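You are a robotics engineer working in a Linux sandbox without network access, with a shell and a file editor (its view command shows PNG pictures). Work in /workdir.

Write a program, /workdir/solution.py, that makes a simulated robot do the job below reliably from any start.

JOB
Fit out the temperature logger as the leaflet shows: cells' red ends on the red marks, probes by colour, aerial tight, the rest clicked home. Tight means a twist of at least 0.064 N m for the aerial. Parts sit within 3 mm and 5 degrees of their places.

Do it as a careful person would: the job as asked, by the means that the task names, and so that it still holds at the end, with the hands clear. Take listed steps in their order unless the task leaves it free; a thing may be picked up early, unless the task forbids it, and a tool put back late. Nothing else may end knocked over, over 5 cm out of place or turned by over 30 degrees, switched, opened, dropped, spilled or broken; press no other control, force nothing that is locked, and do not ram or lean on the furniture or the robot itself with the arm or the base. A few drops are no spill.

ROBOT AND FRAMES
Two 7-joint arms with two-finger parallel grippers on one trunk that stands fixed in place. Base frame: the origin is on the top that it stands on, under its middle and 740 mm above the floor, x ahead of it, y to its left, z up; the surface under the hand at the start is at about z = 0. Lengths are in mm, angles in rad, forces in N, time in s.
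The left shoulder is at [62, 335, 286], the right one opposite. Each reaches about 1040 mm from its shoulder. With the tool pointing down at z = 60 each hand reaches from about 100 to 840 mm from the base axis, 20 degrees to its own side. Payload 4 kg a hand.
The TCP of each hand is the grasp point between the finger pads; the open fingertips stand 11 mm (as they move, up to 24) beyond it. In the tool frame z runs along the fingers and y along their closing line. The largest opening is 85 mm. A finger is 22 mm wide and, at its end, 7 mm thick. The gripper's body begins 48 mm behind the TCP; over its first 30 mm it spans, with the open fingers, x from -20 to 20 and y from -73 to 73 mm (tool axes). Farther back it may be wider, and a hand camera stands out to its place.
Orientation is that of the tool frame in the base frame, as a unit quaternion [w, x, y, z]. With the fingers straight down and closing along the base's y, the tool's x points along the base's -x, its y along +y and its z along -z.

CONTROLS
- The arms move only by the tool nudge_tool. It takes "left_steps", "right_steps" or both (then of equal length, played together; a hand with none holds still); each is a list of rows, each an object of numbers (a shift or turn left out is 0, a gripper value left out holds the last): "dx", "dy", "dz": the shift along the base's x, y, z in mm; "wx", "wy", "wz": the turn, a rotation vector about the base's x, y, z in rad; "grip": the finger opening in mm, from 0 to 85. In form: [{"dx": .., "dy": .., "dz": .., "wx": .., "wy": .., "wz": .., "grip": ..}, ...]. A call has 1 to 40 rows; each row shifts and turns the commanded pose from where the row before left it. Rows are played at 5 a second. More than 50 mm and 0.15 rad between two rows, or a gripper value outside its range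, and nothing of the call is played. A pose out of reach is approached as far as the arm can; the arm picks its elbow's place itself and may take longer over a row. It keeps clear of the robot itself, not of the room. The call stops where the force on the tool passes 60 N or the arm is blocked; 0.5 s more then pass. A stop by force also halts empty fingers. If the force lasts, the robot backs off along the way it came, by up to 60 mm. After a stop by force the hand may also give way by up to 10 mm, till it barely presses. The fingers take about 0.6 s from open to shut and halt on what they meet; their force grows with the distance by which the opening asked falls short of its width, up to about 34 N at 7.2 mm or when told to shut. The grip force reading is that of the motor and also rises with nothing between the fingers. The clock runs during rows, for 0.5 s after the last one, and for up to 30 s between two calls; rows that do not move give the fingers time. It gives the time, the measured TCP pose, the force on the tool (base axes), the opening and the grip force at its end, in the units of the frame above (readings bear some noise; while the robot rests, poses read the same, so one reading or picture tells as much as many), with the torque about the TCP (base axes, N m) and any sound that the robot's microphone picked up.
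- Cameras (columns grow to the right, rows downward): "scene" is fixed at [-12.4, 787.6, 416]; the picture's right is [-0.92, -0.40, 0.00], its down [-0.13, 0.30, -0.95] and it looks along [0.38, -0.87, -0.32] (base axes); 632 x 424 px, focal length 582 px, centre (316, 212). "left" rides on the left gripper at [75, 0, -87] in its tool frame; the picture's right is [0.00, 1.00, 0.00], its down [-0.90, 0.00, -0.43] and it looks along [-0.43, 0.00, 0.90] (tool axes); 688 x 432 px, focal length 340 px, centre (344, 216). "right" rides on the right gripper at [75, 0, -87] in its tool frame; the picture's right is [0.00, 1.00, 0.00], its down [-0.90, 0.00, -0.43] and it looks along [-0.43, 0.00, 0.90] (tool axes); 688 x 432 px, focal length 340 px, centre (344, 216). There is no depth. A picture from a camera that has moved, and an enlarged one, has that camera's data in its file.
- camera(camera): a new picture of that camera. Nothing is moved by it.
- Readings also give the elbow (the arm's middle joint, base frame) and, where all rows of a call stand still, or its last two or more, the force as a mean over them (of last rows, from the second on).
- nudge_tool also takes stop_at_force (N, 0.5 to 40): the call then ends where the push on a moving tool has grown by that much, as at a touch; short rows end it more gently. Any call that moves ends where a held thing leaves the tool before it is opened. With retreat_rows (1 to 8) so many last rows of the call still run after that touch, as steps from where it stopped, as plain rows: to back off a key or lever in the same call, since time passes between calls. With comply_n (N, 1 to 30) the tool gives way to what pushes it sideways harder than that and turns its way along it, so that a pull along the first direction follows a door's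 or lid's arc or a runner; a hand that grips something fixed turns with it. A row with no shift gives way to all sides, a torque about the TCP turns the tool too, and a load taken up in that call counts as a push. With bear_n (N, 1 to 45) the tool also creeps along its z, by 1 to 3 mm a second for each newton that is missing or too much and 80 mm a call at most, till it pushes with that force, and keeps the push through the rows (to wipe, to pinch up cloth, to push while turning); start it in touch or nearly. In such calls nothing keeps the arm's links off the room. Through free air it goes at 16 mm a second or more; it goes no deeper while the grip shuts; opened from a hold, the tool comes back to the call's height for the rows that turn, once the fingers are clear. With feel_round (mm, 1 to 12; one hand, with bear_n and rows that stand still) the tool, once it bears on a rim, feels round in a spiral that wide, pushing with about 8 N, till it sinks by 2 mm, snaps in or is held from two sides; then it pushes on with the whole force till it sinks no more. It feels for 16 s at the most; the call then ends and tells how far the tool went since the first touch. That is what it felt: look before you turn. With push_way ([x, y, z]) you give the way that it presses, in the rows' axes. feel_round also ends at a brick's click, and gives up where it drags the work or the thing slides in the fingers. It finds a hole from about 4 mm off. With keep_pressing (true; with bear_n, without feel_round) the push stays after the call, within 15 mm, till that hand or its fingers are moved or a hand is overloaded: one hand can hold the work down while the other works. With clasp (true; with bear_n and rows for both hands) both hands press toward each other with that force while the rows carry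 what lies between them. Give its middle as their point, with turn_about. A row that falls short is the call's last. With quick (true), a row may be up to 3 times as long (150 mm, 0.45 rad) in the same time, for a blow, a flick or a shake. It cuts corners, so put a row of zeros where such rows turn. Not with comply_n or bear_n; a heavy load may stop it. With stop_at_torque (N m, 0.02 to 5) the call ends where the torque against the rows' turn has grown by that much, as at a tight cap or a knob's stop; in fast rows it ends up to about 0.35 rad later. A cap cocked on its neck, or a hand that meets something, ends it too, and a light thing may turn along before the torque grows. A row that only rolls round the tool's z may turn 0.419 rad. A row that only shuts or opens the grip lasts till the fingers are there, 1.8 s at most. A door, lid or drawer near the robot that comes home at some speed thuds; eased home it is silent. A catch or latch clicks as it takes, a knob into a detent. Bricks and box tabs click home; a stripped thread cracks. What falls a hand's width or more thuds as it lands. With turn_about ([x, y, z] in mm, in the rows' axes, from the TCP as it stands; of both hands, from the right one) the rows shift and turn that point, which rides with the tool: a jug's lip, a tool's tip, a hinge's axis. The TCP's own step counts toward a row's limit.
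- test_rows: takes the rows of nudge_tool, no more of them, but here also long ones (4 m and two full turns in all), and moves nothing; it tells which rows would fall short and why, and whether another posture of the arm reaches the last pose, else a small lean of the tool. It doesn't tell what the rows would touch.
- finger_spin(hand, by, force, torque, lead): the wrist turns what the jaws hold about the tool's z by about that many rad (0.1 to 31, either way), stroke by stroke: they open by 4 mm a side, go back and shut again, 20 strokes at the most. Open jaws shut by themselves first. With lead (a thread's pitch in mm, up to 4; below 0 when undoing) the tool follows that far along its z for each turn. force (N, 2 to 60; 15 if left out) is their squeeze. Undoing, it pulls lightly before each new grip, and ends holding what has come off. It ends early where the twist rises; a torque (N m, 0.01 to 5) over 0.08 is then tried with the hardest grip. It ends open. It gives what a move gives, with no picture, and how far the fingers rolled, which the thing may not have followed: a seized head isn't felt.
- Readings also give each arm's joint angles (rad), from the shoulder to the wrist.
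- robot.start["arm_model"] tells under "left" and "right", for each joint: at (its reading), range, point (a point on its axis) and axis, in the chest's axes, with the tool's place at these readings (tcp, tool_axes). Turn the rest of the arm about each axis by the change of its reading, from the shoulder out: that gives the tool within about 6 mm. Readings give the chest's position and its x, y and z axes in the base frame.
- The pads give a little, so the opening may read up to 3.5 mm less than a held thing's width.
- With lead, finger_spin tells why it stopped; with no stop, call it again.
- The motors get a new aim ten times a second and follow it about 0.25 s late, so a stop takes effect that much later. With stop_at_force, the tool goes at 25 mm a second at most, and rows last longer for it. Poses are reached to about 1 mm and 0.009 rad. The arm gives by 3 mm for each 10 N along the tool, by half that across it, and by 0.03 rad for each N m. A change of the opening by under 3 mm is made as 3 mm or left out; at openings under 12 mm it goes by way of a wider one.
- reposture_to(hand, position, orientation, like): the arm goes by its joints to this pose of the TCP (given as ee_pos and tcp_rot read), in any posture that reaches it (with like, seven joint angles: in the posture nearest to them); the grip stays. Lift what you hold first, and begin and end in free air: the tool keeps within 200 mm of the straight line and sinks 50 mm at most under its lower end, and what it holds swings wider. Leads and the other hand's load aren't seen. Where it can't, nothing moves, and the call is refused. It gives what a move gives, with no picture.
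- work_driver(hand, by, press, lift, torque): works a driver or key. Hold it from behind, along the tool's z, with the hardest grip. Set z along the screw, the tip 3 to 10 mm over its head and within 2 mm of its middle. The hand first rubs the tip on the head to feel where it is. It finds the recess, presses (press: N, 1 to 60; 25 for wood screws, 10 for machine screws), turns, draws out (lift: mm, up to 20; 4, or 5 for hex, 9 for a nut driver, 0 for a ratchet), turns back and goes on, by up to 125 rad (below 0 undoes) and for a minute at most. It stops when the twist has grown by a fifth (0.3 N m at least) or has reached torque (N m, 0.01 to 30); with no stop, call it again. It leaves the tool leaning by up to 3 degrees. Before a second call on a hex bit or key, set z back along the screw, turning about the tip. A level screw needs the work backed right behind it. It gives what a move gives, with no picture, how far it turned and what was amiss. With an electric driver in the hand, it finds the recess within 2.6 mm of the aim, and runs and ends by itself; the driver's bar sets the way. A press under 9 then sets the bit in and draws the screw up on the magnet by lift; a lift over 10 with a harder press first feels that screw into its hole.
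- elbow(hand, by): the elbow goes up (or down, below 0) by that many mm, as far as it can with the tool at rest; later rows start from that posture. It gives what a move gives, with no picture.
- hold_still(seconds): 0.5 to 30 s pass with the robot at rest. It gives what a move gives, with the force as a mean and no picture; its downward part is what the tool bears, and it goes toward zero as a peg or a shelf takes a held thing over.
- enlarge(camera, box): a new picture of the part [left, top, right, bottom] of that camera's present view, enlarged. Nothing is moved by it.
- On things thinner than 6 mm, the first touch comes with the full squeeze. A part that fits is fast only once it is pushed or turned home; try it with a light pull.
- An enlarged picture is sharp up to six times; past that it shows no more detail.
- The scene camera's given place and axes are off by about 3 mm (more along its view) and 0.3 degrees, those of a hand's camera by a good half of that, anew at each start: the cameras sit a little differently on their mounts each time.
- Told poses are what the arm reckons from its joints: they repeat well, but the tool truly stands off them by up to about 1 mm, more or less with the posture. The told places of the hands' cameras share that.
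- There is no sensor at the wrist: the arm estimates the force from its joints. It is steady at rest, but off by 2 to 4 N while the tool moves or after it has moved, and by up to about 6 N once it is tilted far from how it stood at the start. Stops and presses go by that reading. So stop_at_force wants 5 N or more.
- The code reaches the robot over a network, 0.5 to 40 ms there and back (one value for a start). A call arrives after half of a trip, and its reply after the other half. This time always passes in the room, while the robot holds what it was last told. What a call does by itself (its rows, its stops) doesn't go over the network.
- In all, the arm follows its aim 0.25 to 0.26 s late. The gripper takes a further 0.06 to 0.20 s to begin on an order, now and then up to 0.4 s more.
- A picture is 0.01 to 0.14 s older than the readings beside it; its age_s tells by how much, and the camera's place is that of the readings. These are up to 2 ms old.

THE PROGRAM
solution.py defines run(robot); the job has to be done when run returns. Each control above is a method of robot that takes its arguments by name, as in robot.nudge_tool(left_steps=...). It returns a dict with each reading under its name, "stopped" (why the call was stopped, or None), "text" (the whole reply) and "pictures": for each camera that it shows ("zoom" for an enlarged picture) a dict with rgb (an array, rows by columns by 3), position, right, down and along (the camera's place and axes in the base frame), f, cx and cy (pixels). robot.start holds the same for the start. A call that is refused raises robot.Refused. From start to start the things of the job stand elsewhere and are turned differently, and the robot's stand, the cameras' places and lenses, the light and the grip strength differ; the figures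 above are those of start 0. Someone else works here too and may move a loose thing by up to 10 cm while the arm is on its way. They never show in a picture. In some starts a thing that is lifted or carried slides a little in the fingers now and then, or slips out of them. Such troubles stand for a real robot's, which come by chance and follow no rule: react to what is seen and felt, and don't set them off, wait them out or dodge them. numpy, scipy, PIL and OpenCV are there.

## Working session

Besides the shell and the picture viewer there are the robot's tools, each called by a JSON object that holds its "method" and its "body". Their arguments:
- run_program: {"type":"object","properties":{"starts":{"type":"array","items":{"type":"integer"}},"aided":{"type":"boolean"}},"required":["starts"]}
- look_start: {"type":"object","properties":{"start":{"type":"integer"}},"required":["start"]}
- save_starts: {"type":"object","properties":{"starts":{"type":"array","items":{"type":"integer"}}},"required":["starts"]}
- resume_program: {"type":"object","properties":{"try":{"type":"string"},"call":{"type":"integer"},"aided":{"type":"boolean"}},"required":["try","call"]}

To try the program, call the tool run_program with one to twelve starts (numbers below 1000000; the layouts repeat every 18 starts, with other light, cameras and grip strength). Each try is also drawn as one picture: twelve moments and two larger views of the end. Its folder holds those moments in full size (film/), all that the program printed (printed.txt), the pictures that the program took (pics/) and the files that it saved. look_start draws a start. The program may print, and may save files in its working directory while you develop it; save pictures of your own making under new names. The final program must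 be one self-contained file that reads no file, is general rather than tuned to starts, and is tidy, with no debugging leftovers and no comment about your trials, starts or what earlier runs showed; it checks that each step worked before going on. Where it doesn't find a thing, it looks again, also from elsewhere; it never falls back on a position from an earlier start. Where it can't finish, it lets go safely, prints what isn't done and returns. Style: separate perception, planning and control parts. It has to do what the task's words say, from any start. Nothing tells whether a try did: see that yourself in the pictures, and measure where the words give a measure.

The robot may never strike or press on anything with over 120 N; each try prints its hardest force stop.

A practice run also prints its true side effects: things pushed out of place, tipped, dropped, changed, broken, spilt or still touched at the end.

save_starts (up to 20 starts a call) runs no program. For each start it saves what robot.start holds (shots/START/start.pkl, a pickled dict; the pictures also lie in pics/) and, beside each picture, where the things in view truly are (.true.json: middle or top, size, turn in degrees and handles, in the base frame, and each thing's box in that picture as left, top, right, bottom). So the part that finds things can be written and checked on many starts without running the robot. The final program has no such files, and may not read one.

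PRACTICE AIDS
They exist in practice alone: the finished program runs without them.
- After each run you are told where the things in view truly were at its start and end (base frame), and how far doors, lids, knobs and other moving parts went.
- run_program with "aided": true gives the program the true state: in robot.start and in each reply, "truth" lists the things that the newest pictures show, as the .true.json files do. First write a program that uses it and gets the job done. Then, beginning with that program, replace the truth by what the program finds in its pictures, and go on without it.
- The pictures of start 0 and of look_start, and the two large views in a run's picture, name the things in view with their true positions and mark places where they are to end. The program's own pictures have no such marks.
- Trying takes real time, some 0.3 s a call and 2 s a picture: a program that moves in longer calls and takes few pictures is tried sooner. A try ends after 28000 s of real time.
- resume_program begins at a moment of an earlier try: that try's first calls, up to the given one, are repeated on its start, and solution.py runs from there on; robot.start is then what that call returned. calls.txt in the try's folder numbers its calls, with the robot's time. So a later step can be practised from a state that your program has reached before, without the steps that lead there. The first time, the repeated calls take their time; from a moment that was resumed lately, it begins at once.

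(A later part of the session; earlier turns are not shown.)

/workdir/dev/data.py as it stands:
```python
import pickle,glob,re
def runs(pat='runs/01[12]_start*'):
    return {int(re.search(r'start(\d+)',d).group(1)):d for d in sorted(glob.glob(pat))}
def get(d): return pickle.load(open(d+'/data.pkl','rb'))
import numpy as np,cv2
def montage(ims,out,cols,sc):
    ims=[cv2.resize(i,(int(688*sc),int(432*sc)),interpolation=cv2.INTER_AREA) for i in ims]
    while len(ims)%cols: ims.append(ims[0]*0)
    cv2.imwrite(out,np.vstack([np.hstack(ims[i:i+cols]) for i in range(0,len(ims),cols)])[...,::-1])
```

```bash
cd /workdir && cat src/d_planning.py; cat dev/common.py
```

```text
# =====================================================================================
# Planning
# =====================================================================================

class Kinematics:
    """A shoulder-elbow-wrist model of one arm, good enough to judge reach and joint limits."""

    SWIVELS = (0.0, -0.3, 0.3, -0.6, 0.6)

    def __init__(self, model, chest):
        points = np.array(model["point"]) + chest
        axes = np.array(model["axis"])
        tool = np.array(model["tool_axes"]).T
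        shoulder, elbow, wrist = points[1], points[3], points[5]
        self.shoulder = np.array([points[0][0], points[0][1], shoulder[2]])
        self.upper = np.linalg.norm(elbow - shoulder)
        self.fore = np.linalg.norm(wrist - elbow)
        self.hand = np.linalg.norm(np.array(model["tcp"]) + chest - wrist)
        self.limits = np.array(model["range"])
        self.signs = np.ones(7)
        for joint, link in ((0, Z), (2, elbow - shoulder), (4, wrist - elbow), (6, tool[:, 2])):
            self.signs[joint] = np.sign(axes[joint] @ link)
        self.flange = self._chain(np.array(model["at"]) * self.signs).T @ tool

    @staticmethod
    def _chain(angles):
        rotation = np.eye(3)
        for joint, angle in enumerate(angles):
            rotation = rotation @ rot((Y if joint % 2 else Z) * angle)
        return rotation

    def _solve(self, pose, swivel):
        """Joint angles with the elbow swung from its highest place; the wrist bends either way."""
        reach = pose[:3, 3] - self.hand * pose[:3, 2] - self.shoulder
        span = np.linalg.norm(reach)
        cosine = (span ** 2 - self.upper ** 2 - self.fore ** 2) / (2 * self.upper * self.fore)
        bend = math.acos(float(np.clip(cosine, -1, 1)))
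        lift = math.atan2(self.fore * math.sin(bend), self.upper + self.fore * math.cos(bend))
        pitch = angle_between(Z, reach) - lift
        upper = rot(unit(reach) * swivel) @ self._chain([math.atan2(reach[1], reach[0]), pitch])
        side = 1 if upper[0, 2] * reach[0] + upper[1, 2] * reach[1] >= 0 else -1
        first = zyz_angles(upper, side)
        wrist = (upper @ rot(Y * bend)).T @ pose[:3, :3] @ self.flange.T
        return [np.array([*first, bend, *zyz_angles(wrist, way)]) * self.signs for way in (1, -1)]

    def posture(self, pose):
        """The best joint angles for a tool pose, and their ease: room to the limits, 0 if none."""
        best, best_ease = None, -np.inf
        for swivel in self.SWIVELS:
            for angles in self._solve(pose, swivel):
                room = np.minimum(angles - self.limits[:, 0], self.limits[:, 1] - angles)
                room[3] = 4 * min(room[3], angles[3] - 0.5)
                room[4] -= 0.9
                ease = min(room[1:].min(), 0.6)
                ease = ease * (1 - abs(swivel)) if ease > 0 else ease
                ease -= 0.01 * abs(angles[4])
                if ease > best_ease:
                    best, best_ease = angles, ease
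            if best_ease > 0.4:
                break
        return best, best_ease

    def twist(self, angles):
        """How far the wrist is wound up."""
        signed = np.asarray(angles) * self.signs
        return signed[4] + signed[6]

    def twist_after(self, angles, path):
        twist = self.twist(angles)
        for pose in path:
            twist += wrap(self.twist(self._solve(pose, 0.0)[0]) - twist)
        return twist


def zyz_angles(rotation, way):
    middle = way * math.acos(float(np.clip(rotation[2, 2], -1, 1)))
    first = math.atan2(way * rotation[1, 2], way * rotation[0, 2]) if abs(middle) > 1e-3 else 0.0
    return first, middle, yaw_of(rot(-Y * middle) @ rot(-Z * first) @ rotation)




class Relief:
    """The height of everything on the table, by the square millimetre, grown by a few margins."""

    CORNER, SIZE, MARGINS = np.array([-120, -720]), np.array([960, 1480]), (1, 3, 6, 12)

    def __init__(self, things):
        heights = np.zeros(self.SIZE, np.float32)
        for thing in things:
            for solid in thing.kind.solids:
                window, top = self._top_view(solid, thing.pose.tobytes())
                heights[window] = np.maximum(heights[window], top)
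        self.grown = {m: cv2.dilate(heights, disc(m)) for m in self.MARGINS}

    @classmethod
    @functools.lru_cache(maxsize=80)
    def _top_view(cls, solid, pose_bytes):
        pose = np.frombuffer(pose_bytes).reshape(4, 4)
        corners = carry(pose, solid.corners)
        low, high = cls._cells(corners).min(0), cls._cells(corners).max(0) + 1
        window = np.s_[low[0]:high[0], low[1]:high[1]]
        x, y = np.mgrid[window] + cls.CORNER[:, None, None]
        origins = carry(inverse(pose), np.stack([x, y, np.full_like(x, 1000)], -1).reshape(-1, 3))
        drop = solid.cast(origins, -pose[2:3, :3])
        return window, np.maximum(1000 - drop, 0).reshape(x.shape).astype(np.float32)

    @classmethod
    def _cells(cls, points):
        return np.clip((points[..., :2] - cls.CORNER + 0.5).astype(int), 0, cls.SIZE - 1)

    def height(self, points, margin):
        cells = self._cells(points)
        return self.grown[margin][cells[..., 0], cells[..., 1]]

    def room(self, points, margin):
        """How far the points could sink before one comes within the margin of something."""
        return float((points[:, 2] - self.height(points, margin)).min())

    def hides(self, target, eye):
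        return self.room(np.linspace(target, eye, 80)[3:], 3) < 0


class Planner:
    """Finds tool poses and ways for one arm."""

    FAR_SIDE = 410

    def __init__(self, side, model, chest):
        self.sign = 1 if side == "left" else -1
        self.kinematics = Kinematics(model, chest)

    def station(self, x, y):
        """A pose high over the arm's own half, with the camera facing the middle."""
        return frame(tool_rotation(-self.sign * math.pi / 2), (x, self.sign * y, 380))

    def cost(self, relief, tool, gaps):
        """Zero for a tool pose with room all round and within easy reach; infinite for a bad one."""
        tips = carry(tool, np.concatenate([fingers(round(gap)).cloud for gap in gaps]))
        if relief.room(tips, 1) < 0.6:
            return math.inf
        body = carry(tool, HAND_BODY.cloud)
        if relief.room(body, 6) < 5 or (self.sign * body[:, 1]).min() < -self.FAR_SIDE:
            return math.inf
        ease = self.kinematics.posture(tool)[1]
        if ease < 0.08:
            return math.inf
        return (1.0 * (relief.room(tips, 3) < 0.6) + 0.25 * (relief.room(tips, 6) < 0.6)
                + 0.4 * (relief.room(body, 12) < 10) + 6 * max(0, 0.35 - ease))

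    def windings(self, angles, start, end):
        """The whole extra turns that bring the wrist to the end pose within its limits."""
        goal = self.kinematics.twist(self.kinematics.posture(end)[0])
        twist = self.kinematics.twist_after(angles, tool_line(start, end, 0, 60, 0.4))
        return round((twist - goal) / math.tau)

    def way(self, relief, angles, start, end, cloud):
        """Tool poses from start to end that keep the cloud over everything, or None."""
        line = tool_line(start, end, self.windings(angles, start, end), 30, 0.13)
        shares = np.linspace(0, 1, len(line) + 1)
        best, best_cost = None, math.inf
        for bow in (0, 70, 140):
            path = [shifted(pose, X * bow * math.sin(math.pi * share))
                    for pose, share in zip([start] + line, shares)]
            floor = max(pose[2, 3] + 15 - relief.room(carry(pose, cloud), 12) for pose in path)
            path = [shifted(pose, Z * max(0, floor - pose[2, 3])) for pose in path]
            ease = min(self.kinematics.posture(pose)[1] for pose in path[::2])
            cost = floor + 0.3 * bow + 600 * max(0, 0.15 - ease)
            if ease > 0 and cost < best_cost:
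                best, best_cost = path + [end], cost
            if ease > 0.15 and floor < 250:
                break
        return best

    def lookouts(self, relief, start, target, radius, tried=()):
        """Two tool poses whose camera sees the target from either side, and their cost."""
        options = []
        for heading in np.arange(12) * math.tau / 12:
            rotation = tool_rotation(heading)
            for rise in (0, 50, 110, 180):
                height = min(150 + 1.5 * radius, 290) + rise
                eyes = [target + height * (rot(Z * heading) @ (-back, aside, 1))
                        for back, aside in ((0.15, -0.4), (0.3, 0.4))]
                poses = [frame(rotation, eye - rotation @ CAMERA_PLACE) for eye in eyes]
                cost = sum(self.cost(relief, pose, (85,)) for pose in poses)
                if math.isfinite(cost):
                    cost += rise / 80 + 0.2 * turn_between(start, poses[0])
                    cost += sum(2 * relief.hides(target, eye) for eye in eyes)
                    cost += sum(3 * max(0, 1.6 - turn_between(old, poses[0])) for old in tried)
                    options.append((cost, sorted(poses, key=lambda pose: distance(start, pose))))
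                    break
        return min(options, key=lambda option: option[0], default=(math.inf, None))
import sys,time; sys.path.insert(0,'dev')
from data import *
for f in ('src/a_geometry.py','src/b_models.py','src/c_perception.py','src/d_planning.py','dev/am.py'): exec(compile(open(f).read(),f,'exec'))
np.set_printoptions(precision=2,suppress=True,linewidth=170)
def views_of(data):
    cams={'left':Camera(),'right':Camera()}; V=[]
    for p in data:
        v=View(p,cams[p['hand']],p['tool'],p['gap']); v.tag=p['tag']; v.hand=p['hand']; V.append(v)
    for h,c in cams.items(): c.balance([v for v in V if v.hand==h and v.tag=='survey'])
    return V,cams
def draw(view,things,others=(),gamma=0.7,k=1):
    im=(255*(view.rgb/255.)**gamma).astype(np.uint8); im=cv2.resize(im,None,fx=k,fy=k)
    for t in things:
        if t.pose is None: continue
        o=Outline(t.kind,t.pose,view,[x for x in others if x is not t and x.pose is not None]); off,q=best_match(o,1.5)
        for uv,a,b in zip(view.project(o.points),off,q):
            c=(0,255,0) if b>0.25 and abs(a)<0.6 else (255,255,0) if b>0.1 and abs(a)<1 else (255,0,255)
            cv2.circle(im,tuple((((uv+0.5)*k-0.5)*16).round().astype(int)),16,c,-1,cv2.LINE_AA,4)
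    return im
import os
def prepared(s):
    """views with calibrated cameras, and fixed things from the truth"""
    data,T=get(runs()[s]); V,cams=views_of(data); f=f'dev/cache/cal{s}.pkl'
    t=T['logger case']; P=flat(*t['centre'][:2],CASE_HEIGHT,math.radians(t['yaw']))
    if not os.path.exists(f):
        os.makedirs('dev/cache',exist_ok=True); out={}
        for h in cams:
            C=[v for v in V if v.tag=='case' and v.hand==h]
            out[h]=(refine(CASE,P,C,[],LEVEL,(5,3,2,1,1),cams[h]),cams[h].error)
        pickle.dump(out,open(f,'wb'))
    out=pickle.load(open(f,'rb'))
    for h in cams: cams[h].error=out[h][1]
    fixed=[Thing('stand',STAND,np.eye(4)),Thing('logger case',CASE,out['right'][0])]
    for n,k in (('logger leaflet',LEAFLET),('probe board',PROBE_BOARD),('battery board',BATTERY_BOARD)):
        if n in T: fixed.append(Thing(n,k,flat(*T[n]['centre'][:2],0,math.radians(T[n]['yaw']))))
    return V,cams,T,fixed
KINDS={'lithium cell':CELL,'lithium cell2':CELL,'battery cover':COVER,'display module':DISPLAY,'memory stick':STICK,'aerial':AERIAL,'purple probe':PROBES[PURPLE],'green probe':PROBES[GREEN]}
def starts(): return [s for s in runs() if not [a for a in sys.argv[1:] if a.isdigit()] or str(s) in sys.argv[1:]]
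def crop(view,im,centre,radius,size=300):
    uv=view.project(centre); r=radius*view.scale(centre); k=size/(2*r)
    return cv2.warpAffine(im,np.array([[k,0,size/2-k*uv[0]],[0,k,size/2-k*uv[1]]]),(size,size))
def sheet(ims,out,cols):
    ims=list(ims)
    while len(ims)%cols: ims.append(ims[0]*0)
    cv2.imwrite(out,np.vstack([np.hstack(ims[i:i+cols]) for i in range(0,len(ims),cols)])[...,::-1])

def best_match(o,reach):
    off,q=o.match(reach); k=(q/(1+(off/reach)**2)).argmax(1) if len(q) else np.zeros(0,int); i=np.arange(len(k)); return off[i,k],q[i,k]
```

```bash
cd /workdir && cat dev/e7.py; cat dev/arm0.py; cat dev/e5.py; cat dev/t5.py; cat dev/t9.py; cat dev/am.py; cat dev/data.py; cat dev/list.py
```

```text
import pickle
np.set_printoptions(precision=2,suppress=True,linewidth=150)
class A:
    last=None
    def __init__(s,robot,side):
        s.r=robot; s.side=side; A.last=robot.start
        s.plan=Planner(side,robot.start['arm_model'][side],np.array(robot.start['chest position']))
    def get(s,k): return A.last[s.side+'_'+k]
    @property
    def pose(s):
        q=s.get('tcp_rot'); return frame(Rotation.from_quat([*q[1:],q[0]]).as_matrix(),s.get('ee_pos'))
    def follow(s,path,still=0):
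        rows=[]; a=s.pose
        for b in path:
            d=b[:3,3]-a[:3,3]; w=rotvec(b[:3,:3]@a[:3,:3].T); a=b
            n=max(1,math.ceil(np.linalg.norm(d)/45),math.ceil(np.linalg.norm(w)/0.14))
            rows+=[dict(zip(('dx','dy','dz','wx','wy','wz'),map(float,np.r_[d,w]/n)))]*n
        rows+=[{}]*still
        while rows:
            o=s.r.nudge_tool(**{s.side+'_steps':rows[:40]}); A.last=o; rows=rows[40:]
            if o['stopped']: print('STOP',o['stopped']); break
        if distance(s.pose,path[-1])>3: print('SHORT',s.side,s.pose[:3,3],path[-1][:3,3],s.get('joint angles'))
    def go(s,relief,T):
        w=s.plan.way(relief,s.get('joint angles'),s.pose,T,np.concatenate([fingers(85).cloud,HAND_BODY.cloud]))
        if w is None: print('NO WAY',s.side,T[:3,3]); return False
        s.follow(w,2); return True
def run(robot):
    L=A(robot,'left'); R=A(robot,'right'); data=[]; truth={}
    def pic(a,tag,target=None,width=0):
        if target is None: o=robot.camera(camera=a.side); p=o['pictures'][a.side]
        else:
            P=carry(inverse(a.pose),target)-[75,0,-87]
            z=P@[-0.43,0,0.903]; u=344+340*P[1]/z; v=216+340*(P@[-0.903,0,-0.43])/z
            w=min(343,max(340*width/z/2,57)); hh=w*432/688
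            u=np.clip(u,w,688-w); v=np.clip(v,hh,432-hh)
            o=robot.enlarge(camera=a.side,box=[int(u-w),int(v-hh),int(u+w),int(v+hh)]); p=o['pictures']['zoom']
        p.update(hand=a.side,tool=a.pose,gap=a.get('finger_gap'),tag=tag); data.append(p)
        n=0
        for t in o.get('truth',[]):
            k=t['name']
            if k=='lithium cell':
                k+='2' if 'lithium cell' in truth and np.linalg.norm(np.subtract(truth[k]['centre'],t['centre']))>20 else ''
            truth[k]=t
    blind=Relief([Thing('stand',STAND,np.eye(4)),Thing('all',Shape([block(PLAIN,(500,1200,270),(550,0,135))]),np.eye(4))])
    R.go(blind,R.plan.station(320,520))
    for a in (L,R):
        for y in (40,280,520):
            a.go(blind,a.plan.station(320,y)); pic(a,'survey')
    things=[Thing('stand',STAND,np.eye(4))]
    for k,t in truth.items():
        P=flat(*t['centre'][:2],0,math.radians(t['yaw']))
        if 'leaflet' in k: things.append(Thing(k,LEAFLET,P))
        elif k=='probe board': things.append(Thing(k,PROBE_BOARD,P))
        else:
            sz=t['size']; h=t['foot_top_z'][1]
            if 'stick' in k and t['tilt']>45: sz=(19,45)
            things.append(Thing(k,Shape([block(PLAIN,(sz[0],sz[1],h),(0,0,h/2))]),P))
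    c=np.array([*truth['logger case']['centre'][:2],36.])
    for a,names in ((L,['lithium cell','lithium cell2','battery cover']),(R,['display module','memory stick','aerial','purple probe','green probe'])):
        relief=Relief(things); used=[]
        for i in range(2):
            cost,poses=a.plan.lookouts(relief,a.pose,c+Z*25,60,used)
            if poses is None: print('no lookout case'); break
            used.append(poses[0])
            for P in poses:
                if a.go(relief,P): pic(a,'case',c,420)
        for n in names:
            if n not in truth: print('missing',n); continue
            t=truth[n]; rad=np.linalg.norm(t['size'])/2
            cost,poses=a.plan.lookouts(Relief([x for x in things if x.name!=n]),a.pose,np.array(t['centre']),rad)
            print(n,round(cost,2))
            if poses is None: continue
            for P in poses:
                if a.go(relief,P): pic(a,n,np.array(t['centre']),3.2*rad+70)
        a.go(relief,a.plan.station(320,520))
    pickle.dump((data,truth),open('data.pkl','wb'))
    print('done',A.last['time_s'])
import pickle
np.set_printoptions(precision=2,suppress=True,linewidth=150)
def tip_reach(gap): return math.sqrt(57.1**2-(gap/2-5.6)**2)-32.9
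class Arm0:
    last=None
    def __init__(s,robot,side):
        s.r=robot; s.side=side; Arm0.last=robot.start
        s.kin=Kinematics(AM[side],np.array([0,0,285.8]))
    def get(s,k): return Arm0.last[s.side+'_'+k]
    @property
    def pose(s):
        q=s.get('tcp_rot'); return frame(Rotation.from_quat([*q[1:],q[0]]).as_matrix(),s.get('ee_pos'))
    def call(s,name,**k):
        o=getattr(s.r,name)(**k)
        if 'left_ee_pos' in o: Arm0.last=o
        ex={k:v for k,v in o.items() if not k.startswith(('left_','right_','chest','truth','pictures','text','time_s','stopped','taken')) and 'allow' not in k}
        if ex: print('   EXTRA',ex)
        return o
    def nudge(s,rows,**k): return s.call('nudge_tool',**{s.side+'_steps':rows},**k)
    def rows(s,path):
        rows=[]; a=s.pose
        for b in path:
            d=b[:3,3]-a[:3,3]; w=rotvec(b[:3,:3]@a[:3,:3].T); a=b
            rows.append(dict(zip(('dx','dy','dz','wx','wy','wz'),map(float,[*d,*w]))))
        return rows
    def line(s,T,step=40,grip=None,turns=0,**k):
        rows=s.rows(tool_line(s.pose,T,turns,step,0.13))
        if grip is not None: rows[0]['grip']=grip
        while rows:
            o=s.nudge(rows[:40],**k); rows=rows[40:]
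            if o['stopped']: break
        if distance(s.pose,T)>2 and not k: print('  SHORT',s.side,s.pose[:3,3],T[:3,3],turn_between(s.pose,T),o['stopped'],s.get('joint angles'))
        return o
    def go(s,T,h=230,grip=None):
        a=s.pose; up=shifted(a,Z*max(0,h-a[2,3])); over=shifted(T,Z*max(0,h-T[2,3]))
        if distance(a,up)>1: s.line(up)
        q,e=s.kin.posture(over); q0=s.get('joint angles')
        n=min((0,1,-1),key=lambda n:abs(s.kin.twist_after(q0,tool_line(s.pose,over,n,60,0.4))-s.kin.twist(q)))
        s.line(over,turns=n,grip=grip); s.line(T)
    def settle(s,T):
        for i in range(4):
            if distance(s.pose,T)<0.45 and turn_between(s.pose,T)<0.008: break
            s.line(T)
    def grip(s,g):
        s.nudge([dict(grip=g)]); s.nudge([{}]); print('  grip',g,s.get('finger_gap'),s.get('gripper_force'))
    def ease(s,T): return s.kin.posture(T)[1]
    def state(s,tag,o=None): print(' ',tag,np.array(s.get('ee_pos')),'F',s.get('contact_force'),'T',s.get('wrist_torque'),'t',Arm0.last['time_s'],(o['stopped'] or '')[:40] if o else '')
    def snap(s,name,target,width):
        P=carry(inverse(s.pose),target)-[75,0,-87]
        z=P@[-0.43,0,0.903]; u=344+340*P[1]/z; v=216+340*(P@[-0.903,0,-0.43])/z
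        w=min(343,max(340*width/z/2,57)); hh=w*432/688
        u=np.clip(u,w,688-w); v=np.clip(v,hh,432-hh)
        s.call('hold_still',seconds=0.5)
        o=s.r.enlarge(camera=s.side,box=[int(u-w),int(v-hh),int(u+w),int(v+hh)]); zz=o['pictures']['zoom']
        zz['L']=(Arm0.last['left_ee_pos'],Arm0.last['left_tcp_rot'],Arm0.last['left_finger_gap']); zz['R']=(Arm0.last['right_ee_pos'],Arm0.last['right_tcp_rot'],Arm0.last['right_finger_gap']); zz['hand']=s.side; zz['truth']=o.get('truth')
        pickle.dump(zz,open(name+'.pkl','wb')); cv2.imwrite(name+'.png',zz['rgb'][...,::-1])
        return o
def tr(o,name):
    return [(t['centre'],t['yaw'],t['tilt']) for t in o.get('truth',[]) if t['name']==name]
CASE=flat(352,6,0,math.radians(-100.07)); CASE=CASE@flat(-0.3,0.8,36.2)
def push(a,n=30,step=0.7,F=25):
    o=a.nudge([dict(dz=-1.5)]*20,stop_at_force=6); a.state('touch',o)
    z0=a.pose[2,3]
    for i in range(n):
        o=a.nudge([dict(dz=-step*2),{},{}]); a.state('push%d'%i)
        if a.get('contact_force')[2]>F: break
    o=a.nudge([dict(dz=a.get('contact_force')[2]/3.2-0.5),{}]); a.state('relax')
def run(robot):
    L=Arm0(robot,'left'); R=Arm0(robot,'right')
    Rv=frame(rot(-Z*np.pi/2)@rot(Y*(0.4445+np.pi/2))@TOOL_DOWN,(330,-230,220))
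    R.go(Rv,300)
    cy=yaw_of(CASE)
    def show(name,lean=None,head=0.,z=250,w=170):
        L.go(frame(tool_rotation(head,lean if lean is not None else (0,0,0)),(330,-20,z)),200); R.snap(name,carry(L.pose,[0,0,20]),w)
    for i,(p,yaw,bx) in enumerate((((343,308,23),-3,28.5),((263,113,13),163,-28.5))):
        yaw=math.radians(yaw); fl=0 if i==0 else 0
        T=frame(tool_rotation(yaw+np.pi),np.array(p)+Z*(23.7-7))
        L.go(shifted(T,Z*50),150,grip=40); L.line(shifted(T,Z*5)); L.settle(T); L.grip(0)
        L.line(shifted(T,Z*60))
        if i==0: show('cell_s')
        P=frame(tool_rotation(cy+np.pi),carry(CASE,[bx,-51,13+16.7]))
        L.go(shifted(P,Z*45),150); L.snap('cell_h%d'%i,carry(L.pose,[0,0,17]),90); L.snap('cell_w%d'%i,carry(L.pose,[0,0,17]),400)
        L.line(shifted(P,Z*25)); L.settle(shifted(P,Z*25)); print('goal',P[:3,3]); push(L); L.grip(36); L.line(shifted(P,Z*80)); print(tr(L.snap('cell_d%d'%i,carry(CASE,[0,-51,13]),160),'lithium cell'),carry(CASE,[bx,-51,13]))
    T=frame(tool_rotation(math.radians(-118+180)),(440,303,28+16+22.2-22))
    L.go(shifted(T,Z*50),150,grip=60); L.line(shifted(T,Z*5)); L.settle(T); L.grip(0); L.line(shifted(T,Z*60))
    show('cover_s',w=220); show('cover_u',(-1.0,0,0),0.,z=290,w=220)
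    P=frame(tool_rotation(cy+np.pi),carry(CASE,[0,-51,32+0.2]))
    L.go(shifted(P,Z*50),160); L.snap('cover_h',carry(L.pose,[0,0,0]),400)
    L.line(shifted(P,Z*28)); L.settle(shifted(P,Z*28)); print('goal',P[:3,3]); push(L); L.grip(56); L.line(shifted(P,Z*80)); print(tr(L.snap('cover_d',carry(CASE,[0,-51,13]),220),'battery cover'),carry(CASE,[0,-51,16]))
    L.go(frame(tool_rotation(0.5),(380,400,300)),200)
    R.go(frame(tool_rotation(-0.5),(380,-330,300)),300)
    L.go(frame(rot(Z*np.pi/2)@rot(Y*(0.4445+np.pi/2))@TOOL_DOWN,(330,130,220)),300)
    def show(name,lean=(0,0,0),head=0.,z=250,w=130,off=20):
        R.go(frame(tool_rotation(head,lean),(330,-100,z)),200); L.snap(name,carry(R.pose,[0,0,off]),w)
    def tool(z,y,tip,gap):
        z=unit(z); y=unit(y); return frame(np.stack([np.cross(y,z),y,z],1),np.array(tip)-z*tip_reach(gap))
    # display
    D=frame(rot(Z*math.radians(24))@rot(-X*math.radians(29)),(260,-161,12))@flat(0,0,-2)
    G=tool(-Z,X,(0,0,1.5),54); P=CASE@flat(-55,-5,0)@G; T=D@G
    if min(R.ease(T),R.ease(P))<0.1: G=tool(-Z,-X,(0,0,1.5),54); P=CASE@flat(-55,-5,0)@G; T=D@G
    print('ease',R.ease(T),R.ease(P))
    R.go(T@flat(0,0,-50),170,grip=68); R.line(T@flat(0,0,-5)); R.settle(T); R.grip(0); R.line(shifted(T,Z*60))
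    show('disp_a',head=-np.pi/2,w=90); show('disp_b',(0.7,0,0),head=-np.pi/2,w=90); 
    R.go(shifted(P,Z*40),170); R.snap('disp_h',carry(R.pose,[0,0,12]),110); R.line(shifted(P,Z*16)); R.settle(shifted(P,Z*16)); print('goal',P[:3,3]); push(R); R.grip(64); R.line(shifted(P,Z*80))
    print(tr(R.snap('disp_d',carry(CASE,[-55,-5,10]),120),'display module'),carry(CASE,[-55,-5,2]))
    # stick: frame at the body's foot, z toward the rear, y up when lying
    def lying(c,a): 
        z=np.array([math.cos(a),math.sin(a),0]); return frame(np.stack([np.cross(Z,z),Z,z],1),np.array(c)-z*10.5)
    S=lying((369,-217,16),math.radians(60))
    G=tool(-Y,X,(0,-4.5,17),19)
    S2=lying((380,-520,6),math.radians(100))
    if min(R.ease(S@G),R.ease(S2@G))<0.2: G=tool(-Y,-X,(0,-4.5,17),19)
    T=S@G; R.go(shifted(T,Z*90),190,grip=30); R.line(shifted(T,Z*5)); R.settle(T); R.grip(0); R.line(shifted(T,Z*90))
    show('stick_a',w=70)
    T=S2@G; R.go(shifted(T,Z*20),190); o=R.nudge([dict(dz=-1.5)]*20,stop_at_force=6); R.state('put',o); print(T[:3,3]); R.grip(30); R.line(shifted(T,Z*60))
    print(tr(R.snap('stick_l',S2[:3,3],120),'memory stick'))
    a=math.radians(35); G=tool([0,-math.sin(a),-math.cos(a)],X,(0,4.2,12.7),19)
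    if G[1,0]<0: G=G@flat(0,0,0,np.pi)
    T=S2@G; P=CASE@flat(30,-5,0)@G; print('ease',R.ease(T),R.ease(P))
    R.go(shifted(T,Z*50),150); R.line(shifted(T,Z*5)); R.settle(T); R.grip(0); R.line(shifted(T,Z*60))
    R.go(shifted(P,Z*40),210); R.snap('stick_h',carry(R.pose,[0,0,22]),100); R.snap('stick_w',carry(R.pose,[0,0,22]),400); R.line(shifted(P,Z*18)); R.settle(shifted(P,Z*18)); print('goal',P[:3,3]); push(R); R.grip(30); R.line(P@flat(0,0,-60))
    print(tr(R.snap('stick_d',carry(CASE,[30,-5,10]),120),'memory stick'),carry(CASE,[30,-5,10.5]))
    # aerial
    T=frame(tool_rotation(-np.pi/2),(351,-304,50.5))
    R.go(shifted(T,Z*80),200,grip=30); R.line(shifted(T,Z*5)); R.settle(T); R.grip(0); R.line(shifted(T,Z*110))
    show('aer_a',w=150,off=0); show('aer_b',(0.8,0,0),w=70,off=35)
    P=frame(tool_rotation(-np.pi/2),carry(CASE,[84,40,3+40.5]))
    R.go(shifted(P,Z*30),200); R.snap('aer_h',carry(R.pose,[0,0,5]),160); R.line(shifted(P,Z*15)); R.settle(shifted(P,Z*15)); print('goal',P[:3,3])
    o=R.nudge([dict(dz=-1.)]*20,stop_at_force=6); R.state('touch',o)
    for i in range(3):
        o=R.call('finger_spin',hand='right',by=31,force=15,torque=0.08,lead=1.0); R.state('spin',o); print(o['text'].split('time_s')[0],o['stopped'],o['text'][-300:])
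        if o['stopped']: break
    R.grip(30); R.line(shifted(P,Z*100))
    print(tr(R.snap('aer_d',carry(CASE,[84,40,40]),160),'aerial'),carry(CASE,[84,40,45.5]))
    # probe
    T=frame(tool_rotation(math.radians(-96)),(407,-278,56))
    R.go(shifted(T,Z*80),200,grip=26); R.line(shifted(T,Z*5)); R.settle(T); R.grip(0); R.line(shifted(T,Z*110)); R.state('lift')
    show('probe_a',w=150,off=0); show('probe_b',w=60,off=30)
    P=frame(tool_rotation(cy),carry(CASE,[30,40,30]))
    R.go(shifted(P,Z*40),200); R.snap('probe_h',carry(R.pose,[0,0,5]),160); R.line(shifted(P,Z*20)); R.settle(shifted(P,Z*20)); print('goal',P[:3,3]); push(R); R.grip(24); R.line(shifted(P,Z*100))
    print(tr(R.snap('probe_d',carry(CASE,[30,40,20]),160),'purple probe'),carry(CASE,[30,40,29]))
exec(open('dev/common.py').read())
LOW,HIGH=np.array([40,-600,5.]),np.array([660,660,65.])
for s in starts():
    V,cams,T,fixed=prepared(s); S=[v for v in V if v.tag=='survey']; cal={h:c.error for h,c in cams.items()}
    if s==31: cal['left']=np.eye(4)
    for c in cams.values(): c.error=np.eye(4)
    known=[Thing('stand',STAND,np.eye(4))]; out=[]; t0=time.time()
    L=[Thing('logger case',CASE),Thing('logger leaflet',LEAFLET),Thing('probe board',PROBE_BOARD),Thing('battery board',BATTERY_BOARD)]+job_parts()
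    L=[x for x in L if x.kind not in(DISPLAY,AERIAL)]+[x for x in L if x.kind in(DISPLAY,AERIAL)]
    for th in L:
        if th.kind is PROBE_BOARD:
            for h,c in cams.items(): c.error=cal[h]
        hints=[flat(x,y,0,a) for x in range(400,760,25) for y in range(-400,401,50) for a in np.radians(np.arange(-130,-49,8))] if th.kind is LEAFLET else []
        f=locate(th.kind,S,known,LOW,HIGH,hints)
        if not f: out.append(th.name+' NONE'); continue
        th.pose=f.pose; known.append(th)
        c=[v for k,v in T.items() if th.name.split()[-1].replace('case','logger case') in k and (th.name in k or not(th.name.endswith(('probe','board'))))]
        c=min(c,key=lambda v:np.linalg.norm(th.middle-v['centre'])); e=th.middle-c['centre']
        if th.kind.level is not None:
            e=th.pose[:2,3]-c['centre'][:2]; a=abs(math.degrees(wrap((yaw_of(th.pose)-math.radians(c['yaw']))*len(th.kind.twins))))
        else: a=abs(math.degrees(angle_between(Z,th.pose[:3,2]))-(90 if th.kind is CELL else c['tilt']))
        bad=np.linalg.norm(e)>(6 if th.kind is not LEAFLET else 12) or a>12
        out.append(('[%s %d %d° %.2f]'%(th.name,np.linalg.norm(e),a,f.support)) if bad else '%.2f'%f.support)
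    print(s,'%.0fs'%(time.time()-t0),*out,flush=True)
    montage([draw(v,known[1:],known) for v in S],f'view/s{s}.png',2,1)
exec(open('dev/common.py').read())
for name in [a for a in sys.argv[1:] if not a.isdigit()]:
  kind=KINDS[name]; ims=[]; poses={}; E=[]; print(name); t0=time.time()
  for s in starts():
    V,cams,T,fixed=prepared(s)
    C=[v for v in V if v.tag==name]
    if name not in T or not C: continue
    c=np.array(T[name]['centre'],float)
    f=locate(kind,C,fixed,np.array([c[0]-60,c[1]-60,4]),np.array([c[0]+60,c[1]+60,70]))
    if f is None: print(s,'none'); continue
    th=Thing(name,kind,f.pose); poses[s]=th.pose; e=th.middle-c; tilt=math.degrees(angle_between(Z,th.pose[:3,2]))
    if np.abs(e).max()>2.5 or abs(tilt-(90 if kind is CELL else T[name]['tilt']))>4: print(' ',s,e.round(1),'tilt',round(tilt),T[name]['tilt'],'low %.1f'%carry(th.pose,kind.corners)[:,2].min(),'%.2f'%f.support)
    else: E.append([*e,f.support])
    ims+=[crop(v,draw(v,[th],fixed,0.6),th.middle,kind.radius*1.3,250) for v in C]
  E=np.array(E); print('  mean',E.mean(0),'sd',E.std(0),'min support %.2f'%E[:,3].min(),'%.0fs'%(time.time()-t0))
  sheet(ims,f'view/a_{name.replace(" ","_")}.png',6); pickle.dump(poses,open(f'dev/cache/{name}.pkl','wb'))
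AM = {'left': {'at': [0.31294, 0.47141, -0.42865, 1.44461, 0.20124, 1.2692, 2.38063], 'range': [[-3.05433, 3.05433], [-2.19911, 2.19911], [-3.05433, 3.05433], [0.03491, 2.53073], [-3.05433, 3.05433], [-2.04204, 2.04204], [-3.05433, 3.05433]], 'point': [[60.0, 330.0, -128.3], [61.7, 335.1, 0.0], [154.5, 311.8, 187.5], [241.4, 277.6, 376.1], [381.6, 135.7, 315.3], [454.9, 66.0, 283.8], [454.9, 66.2, 116.3]], 'axis': [[0.0, 0.0, -1.0], [0.3079, 0.9514, 0.0], [0.4321, -0.1398, 0.8909], [0.6324, 0.7513, -0.1888], [0.6923, -0.6574, -0.2976], [0.6891, 0.7247, 0.0021], [0.0011, 0.0018, -1.0]], 'slides': [False, False, False, False, False, False, False], 'tcp': [455.1, 66.4, -25.7], 'tool_axes': [[-1.0, -0.0007, -0.0011], [-0.0007, 1.0, 0.0018], [0.0011, 0.0018, -1.0]]}, 'right': {'at': [-1.02695, 0.70843, -1.65579, 1.78041, 0.70948, 1.46573, 2.39634], 'range': [[-3.05433, 3.05433], [-2.19911, 2.19911], [-3.05433, 3.05433], [0.03491, 2.53073], [-3.05433, 3.05433], [-2.04204, 2.04204], [-3.05433, 3.05433]], 'point': [[60.0, -330.0, -128.3], [55.4, -332.8, 0.0], [120.8, -453.2, 159.8], [188.6, -566.5, 323.7], [338.1, -422.1, 306.1], [415.4, -350.6, 295.1], [415.4, -350.3, 127.7]], 'axis': [[0.0, 0.0, 1.0], [0.8557, 0.5174, 0.0], [-0.3366, 0.5567, -0.7594], [-0.4641, 0.6036, 0.6482], [-0.7313, -0.6741, 0.1041], [-0.6777, 0.7353, 0.0004], [-0.0003, -0.0009, 1.0]], 'slides': [False, False, False, False, False, False, False], 'tcp': [415.4, -350.2, -14.4], 'tool_axes': [[-1.0, 0.0005, -0.0003], [0.0005, 1.0, 0.0009], [0.0003, 0.0009, -1.0]]}}
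import pickle,glob,re
def runs(pat='runs/01[12]_start*'):
    return {int(re.search(r'start(\d+)',d).group(1)):d for d in sorted(glob.glob(pat))}
def get(d): return pickle.load(open(d+'/data.pkl','rb'))
import numpy as np,cv2
def montage(ims,out,cols,sc):
    ims=[cv2.resize(i,(int(688*sc),int(432*sc)),interpolation=cv2.INTER_AREA) for i in ims]
    while len(ims)%cols: ims.append(ims[0]*0)
    cv2.imwrite(out,np.vstack([np.hstack(ims[i:i+cols]) for i in range(0,len(ims),cols)])[...,::-1])
import json,pickle,sys
for s in range(18):
    t=json.load(open(f'shots/{s}/pics/000_scene.true.json'))['things']
    d=pickle.load(open(f'shots/{s}/start.pkl','rb'))
    print('---',s,d['left_ee_pos'],d['right_ee_pos'],d['chest position'],d['pictures']['scene']['position'],d['pictures']['scene']['f'],d['pictures']['left']['f'])
    for x in t: print('  ',x['name'].ljust(16),x['centre'],x['size'],x['yaw'],x['tilt'],x['foot_top_z'])
```

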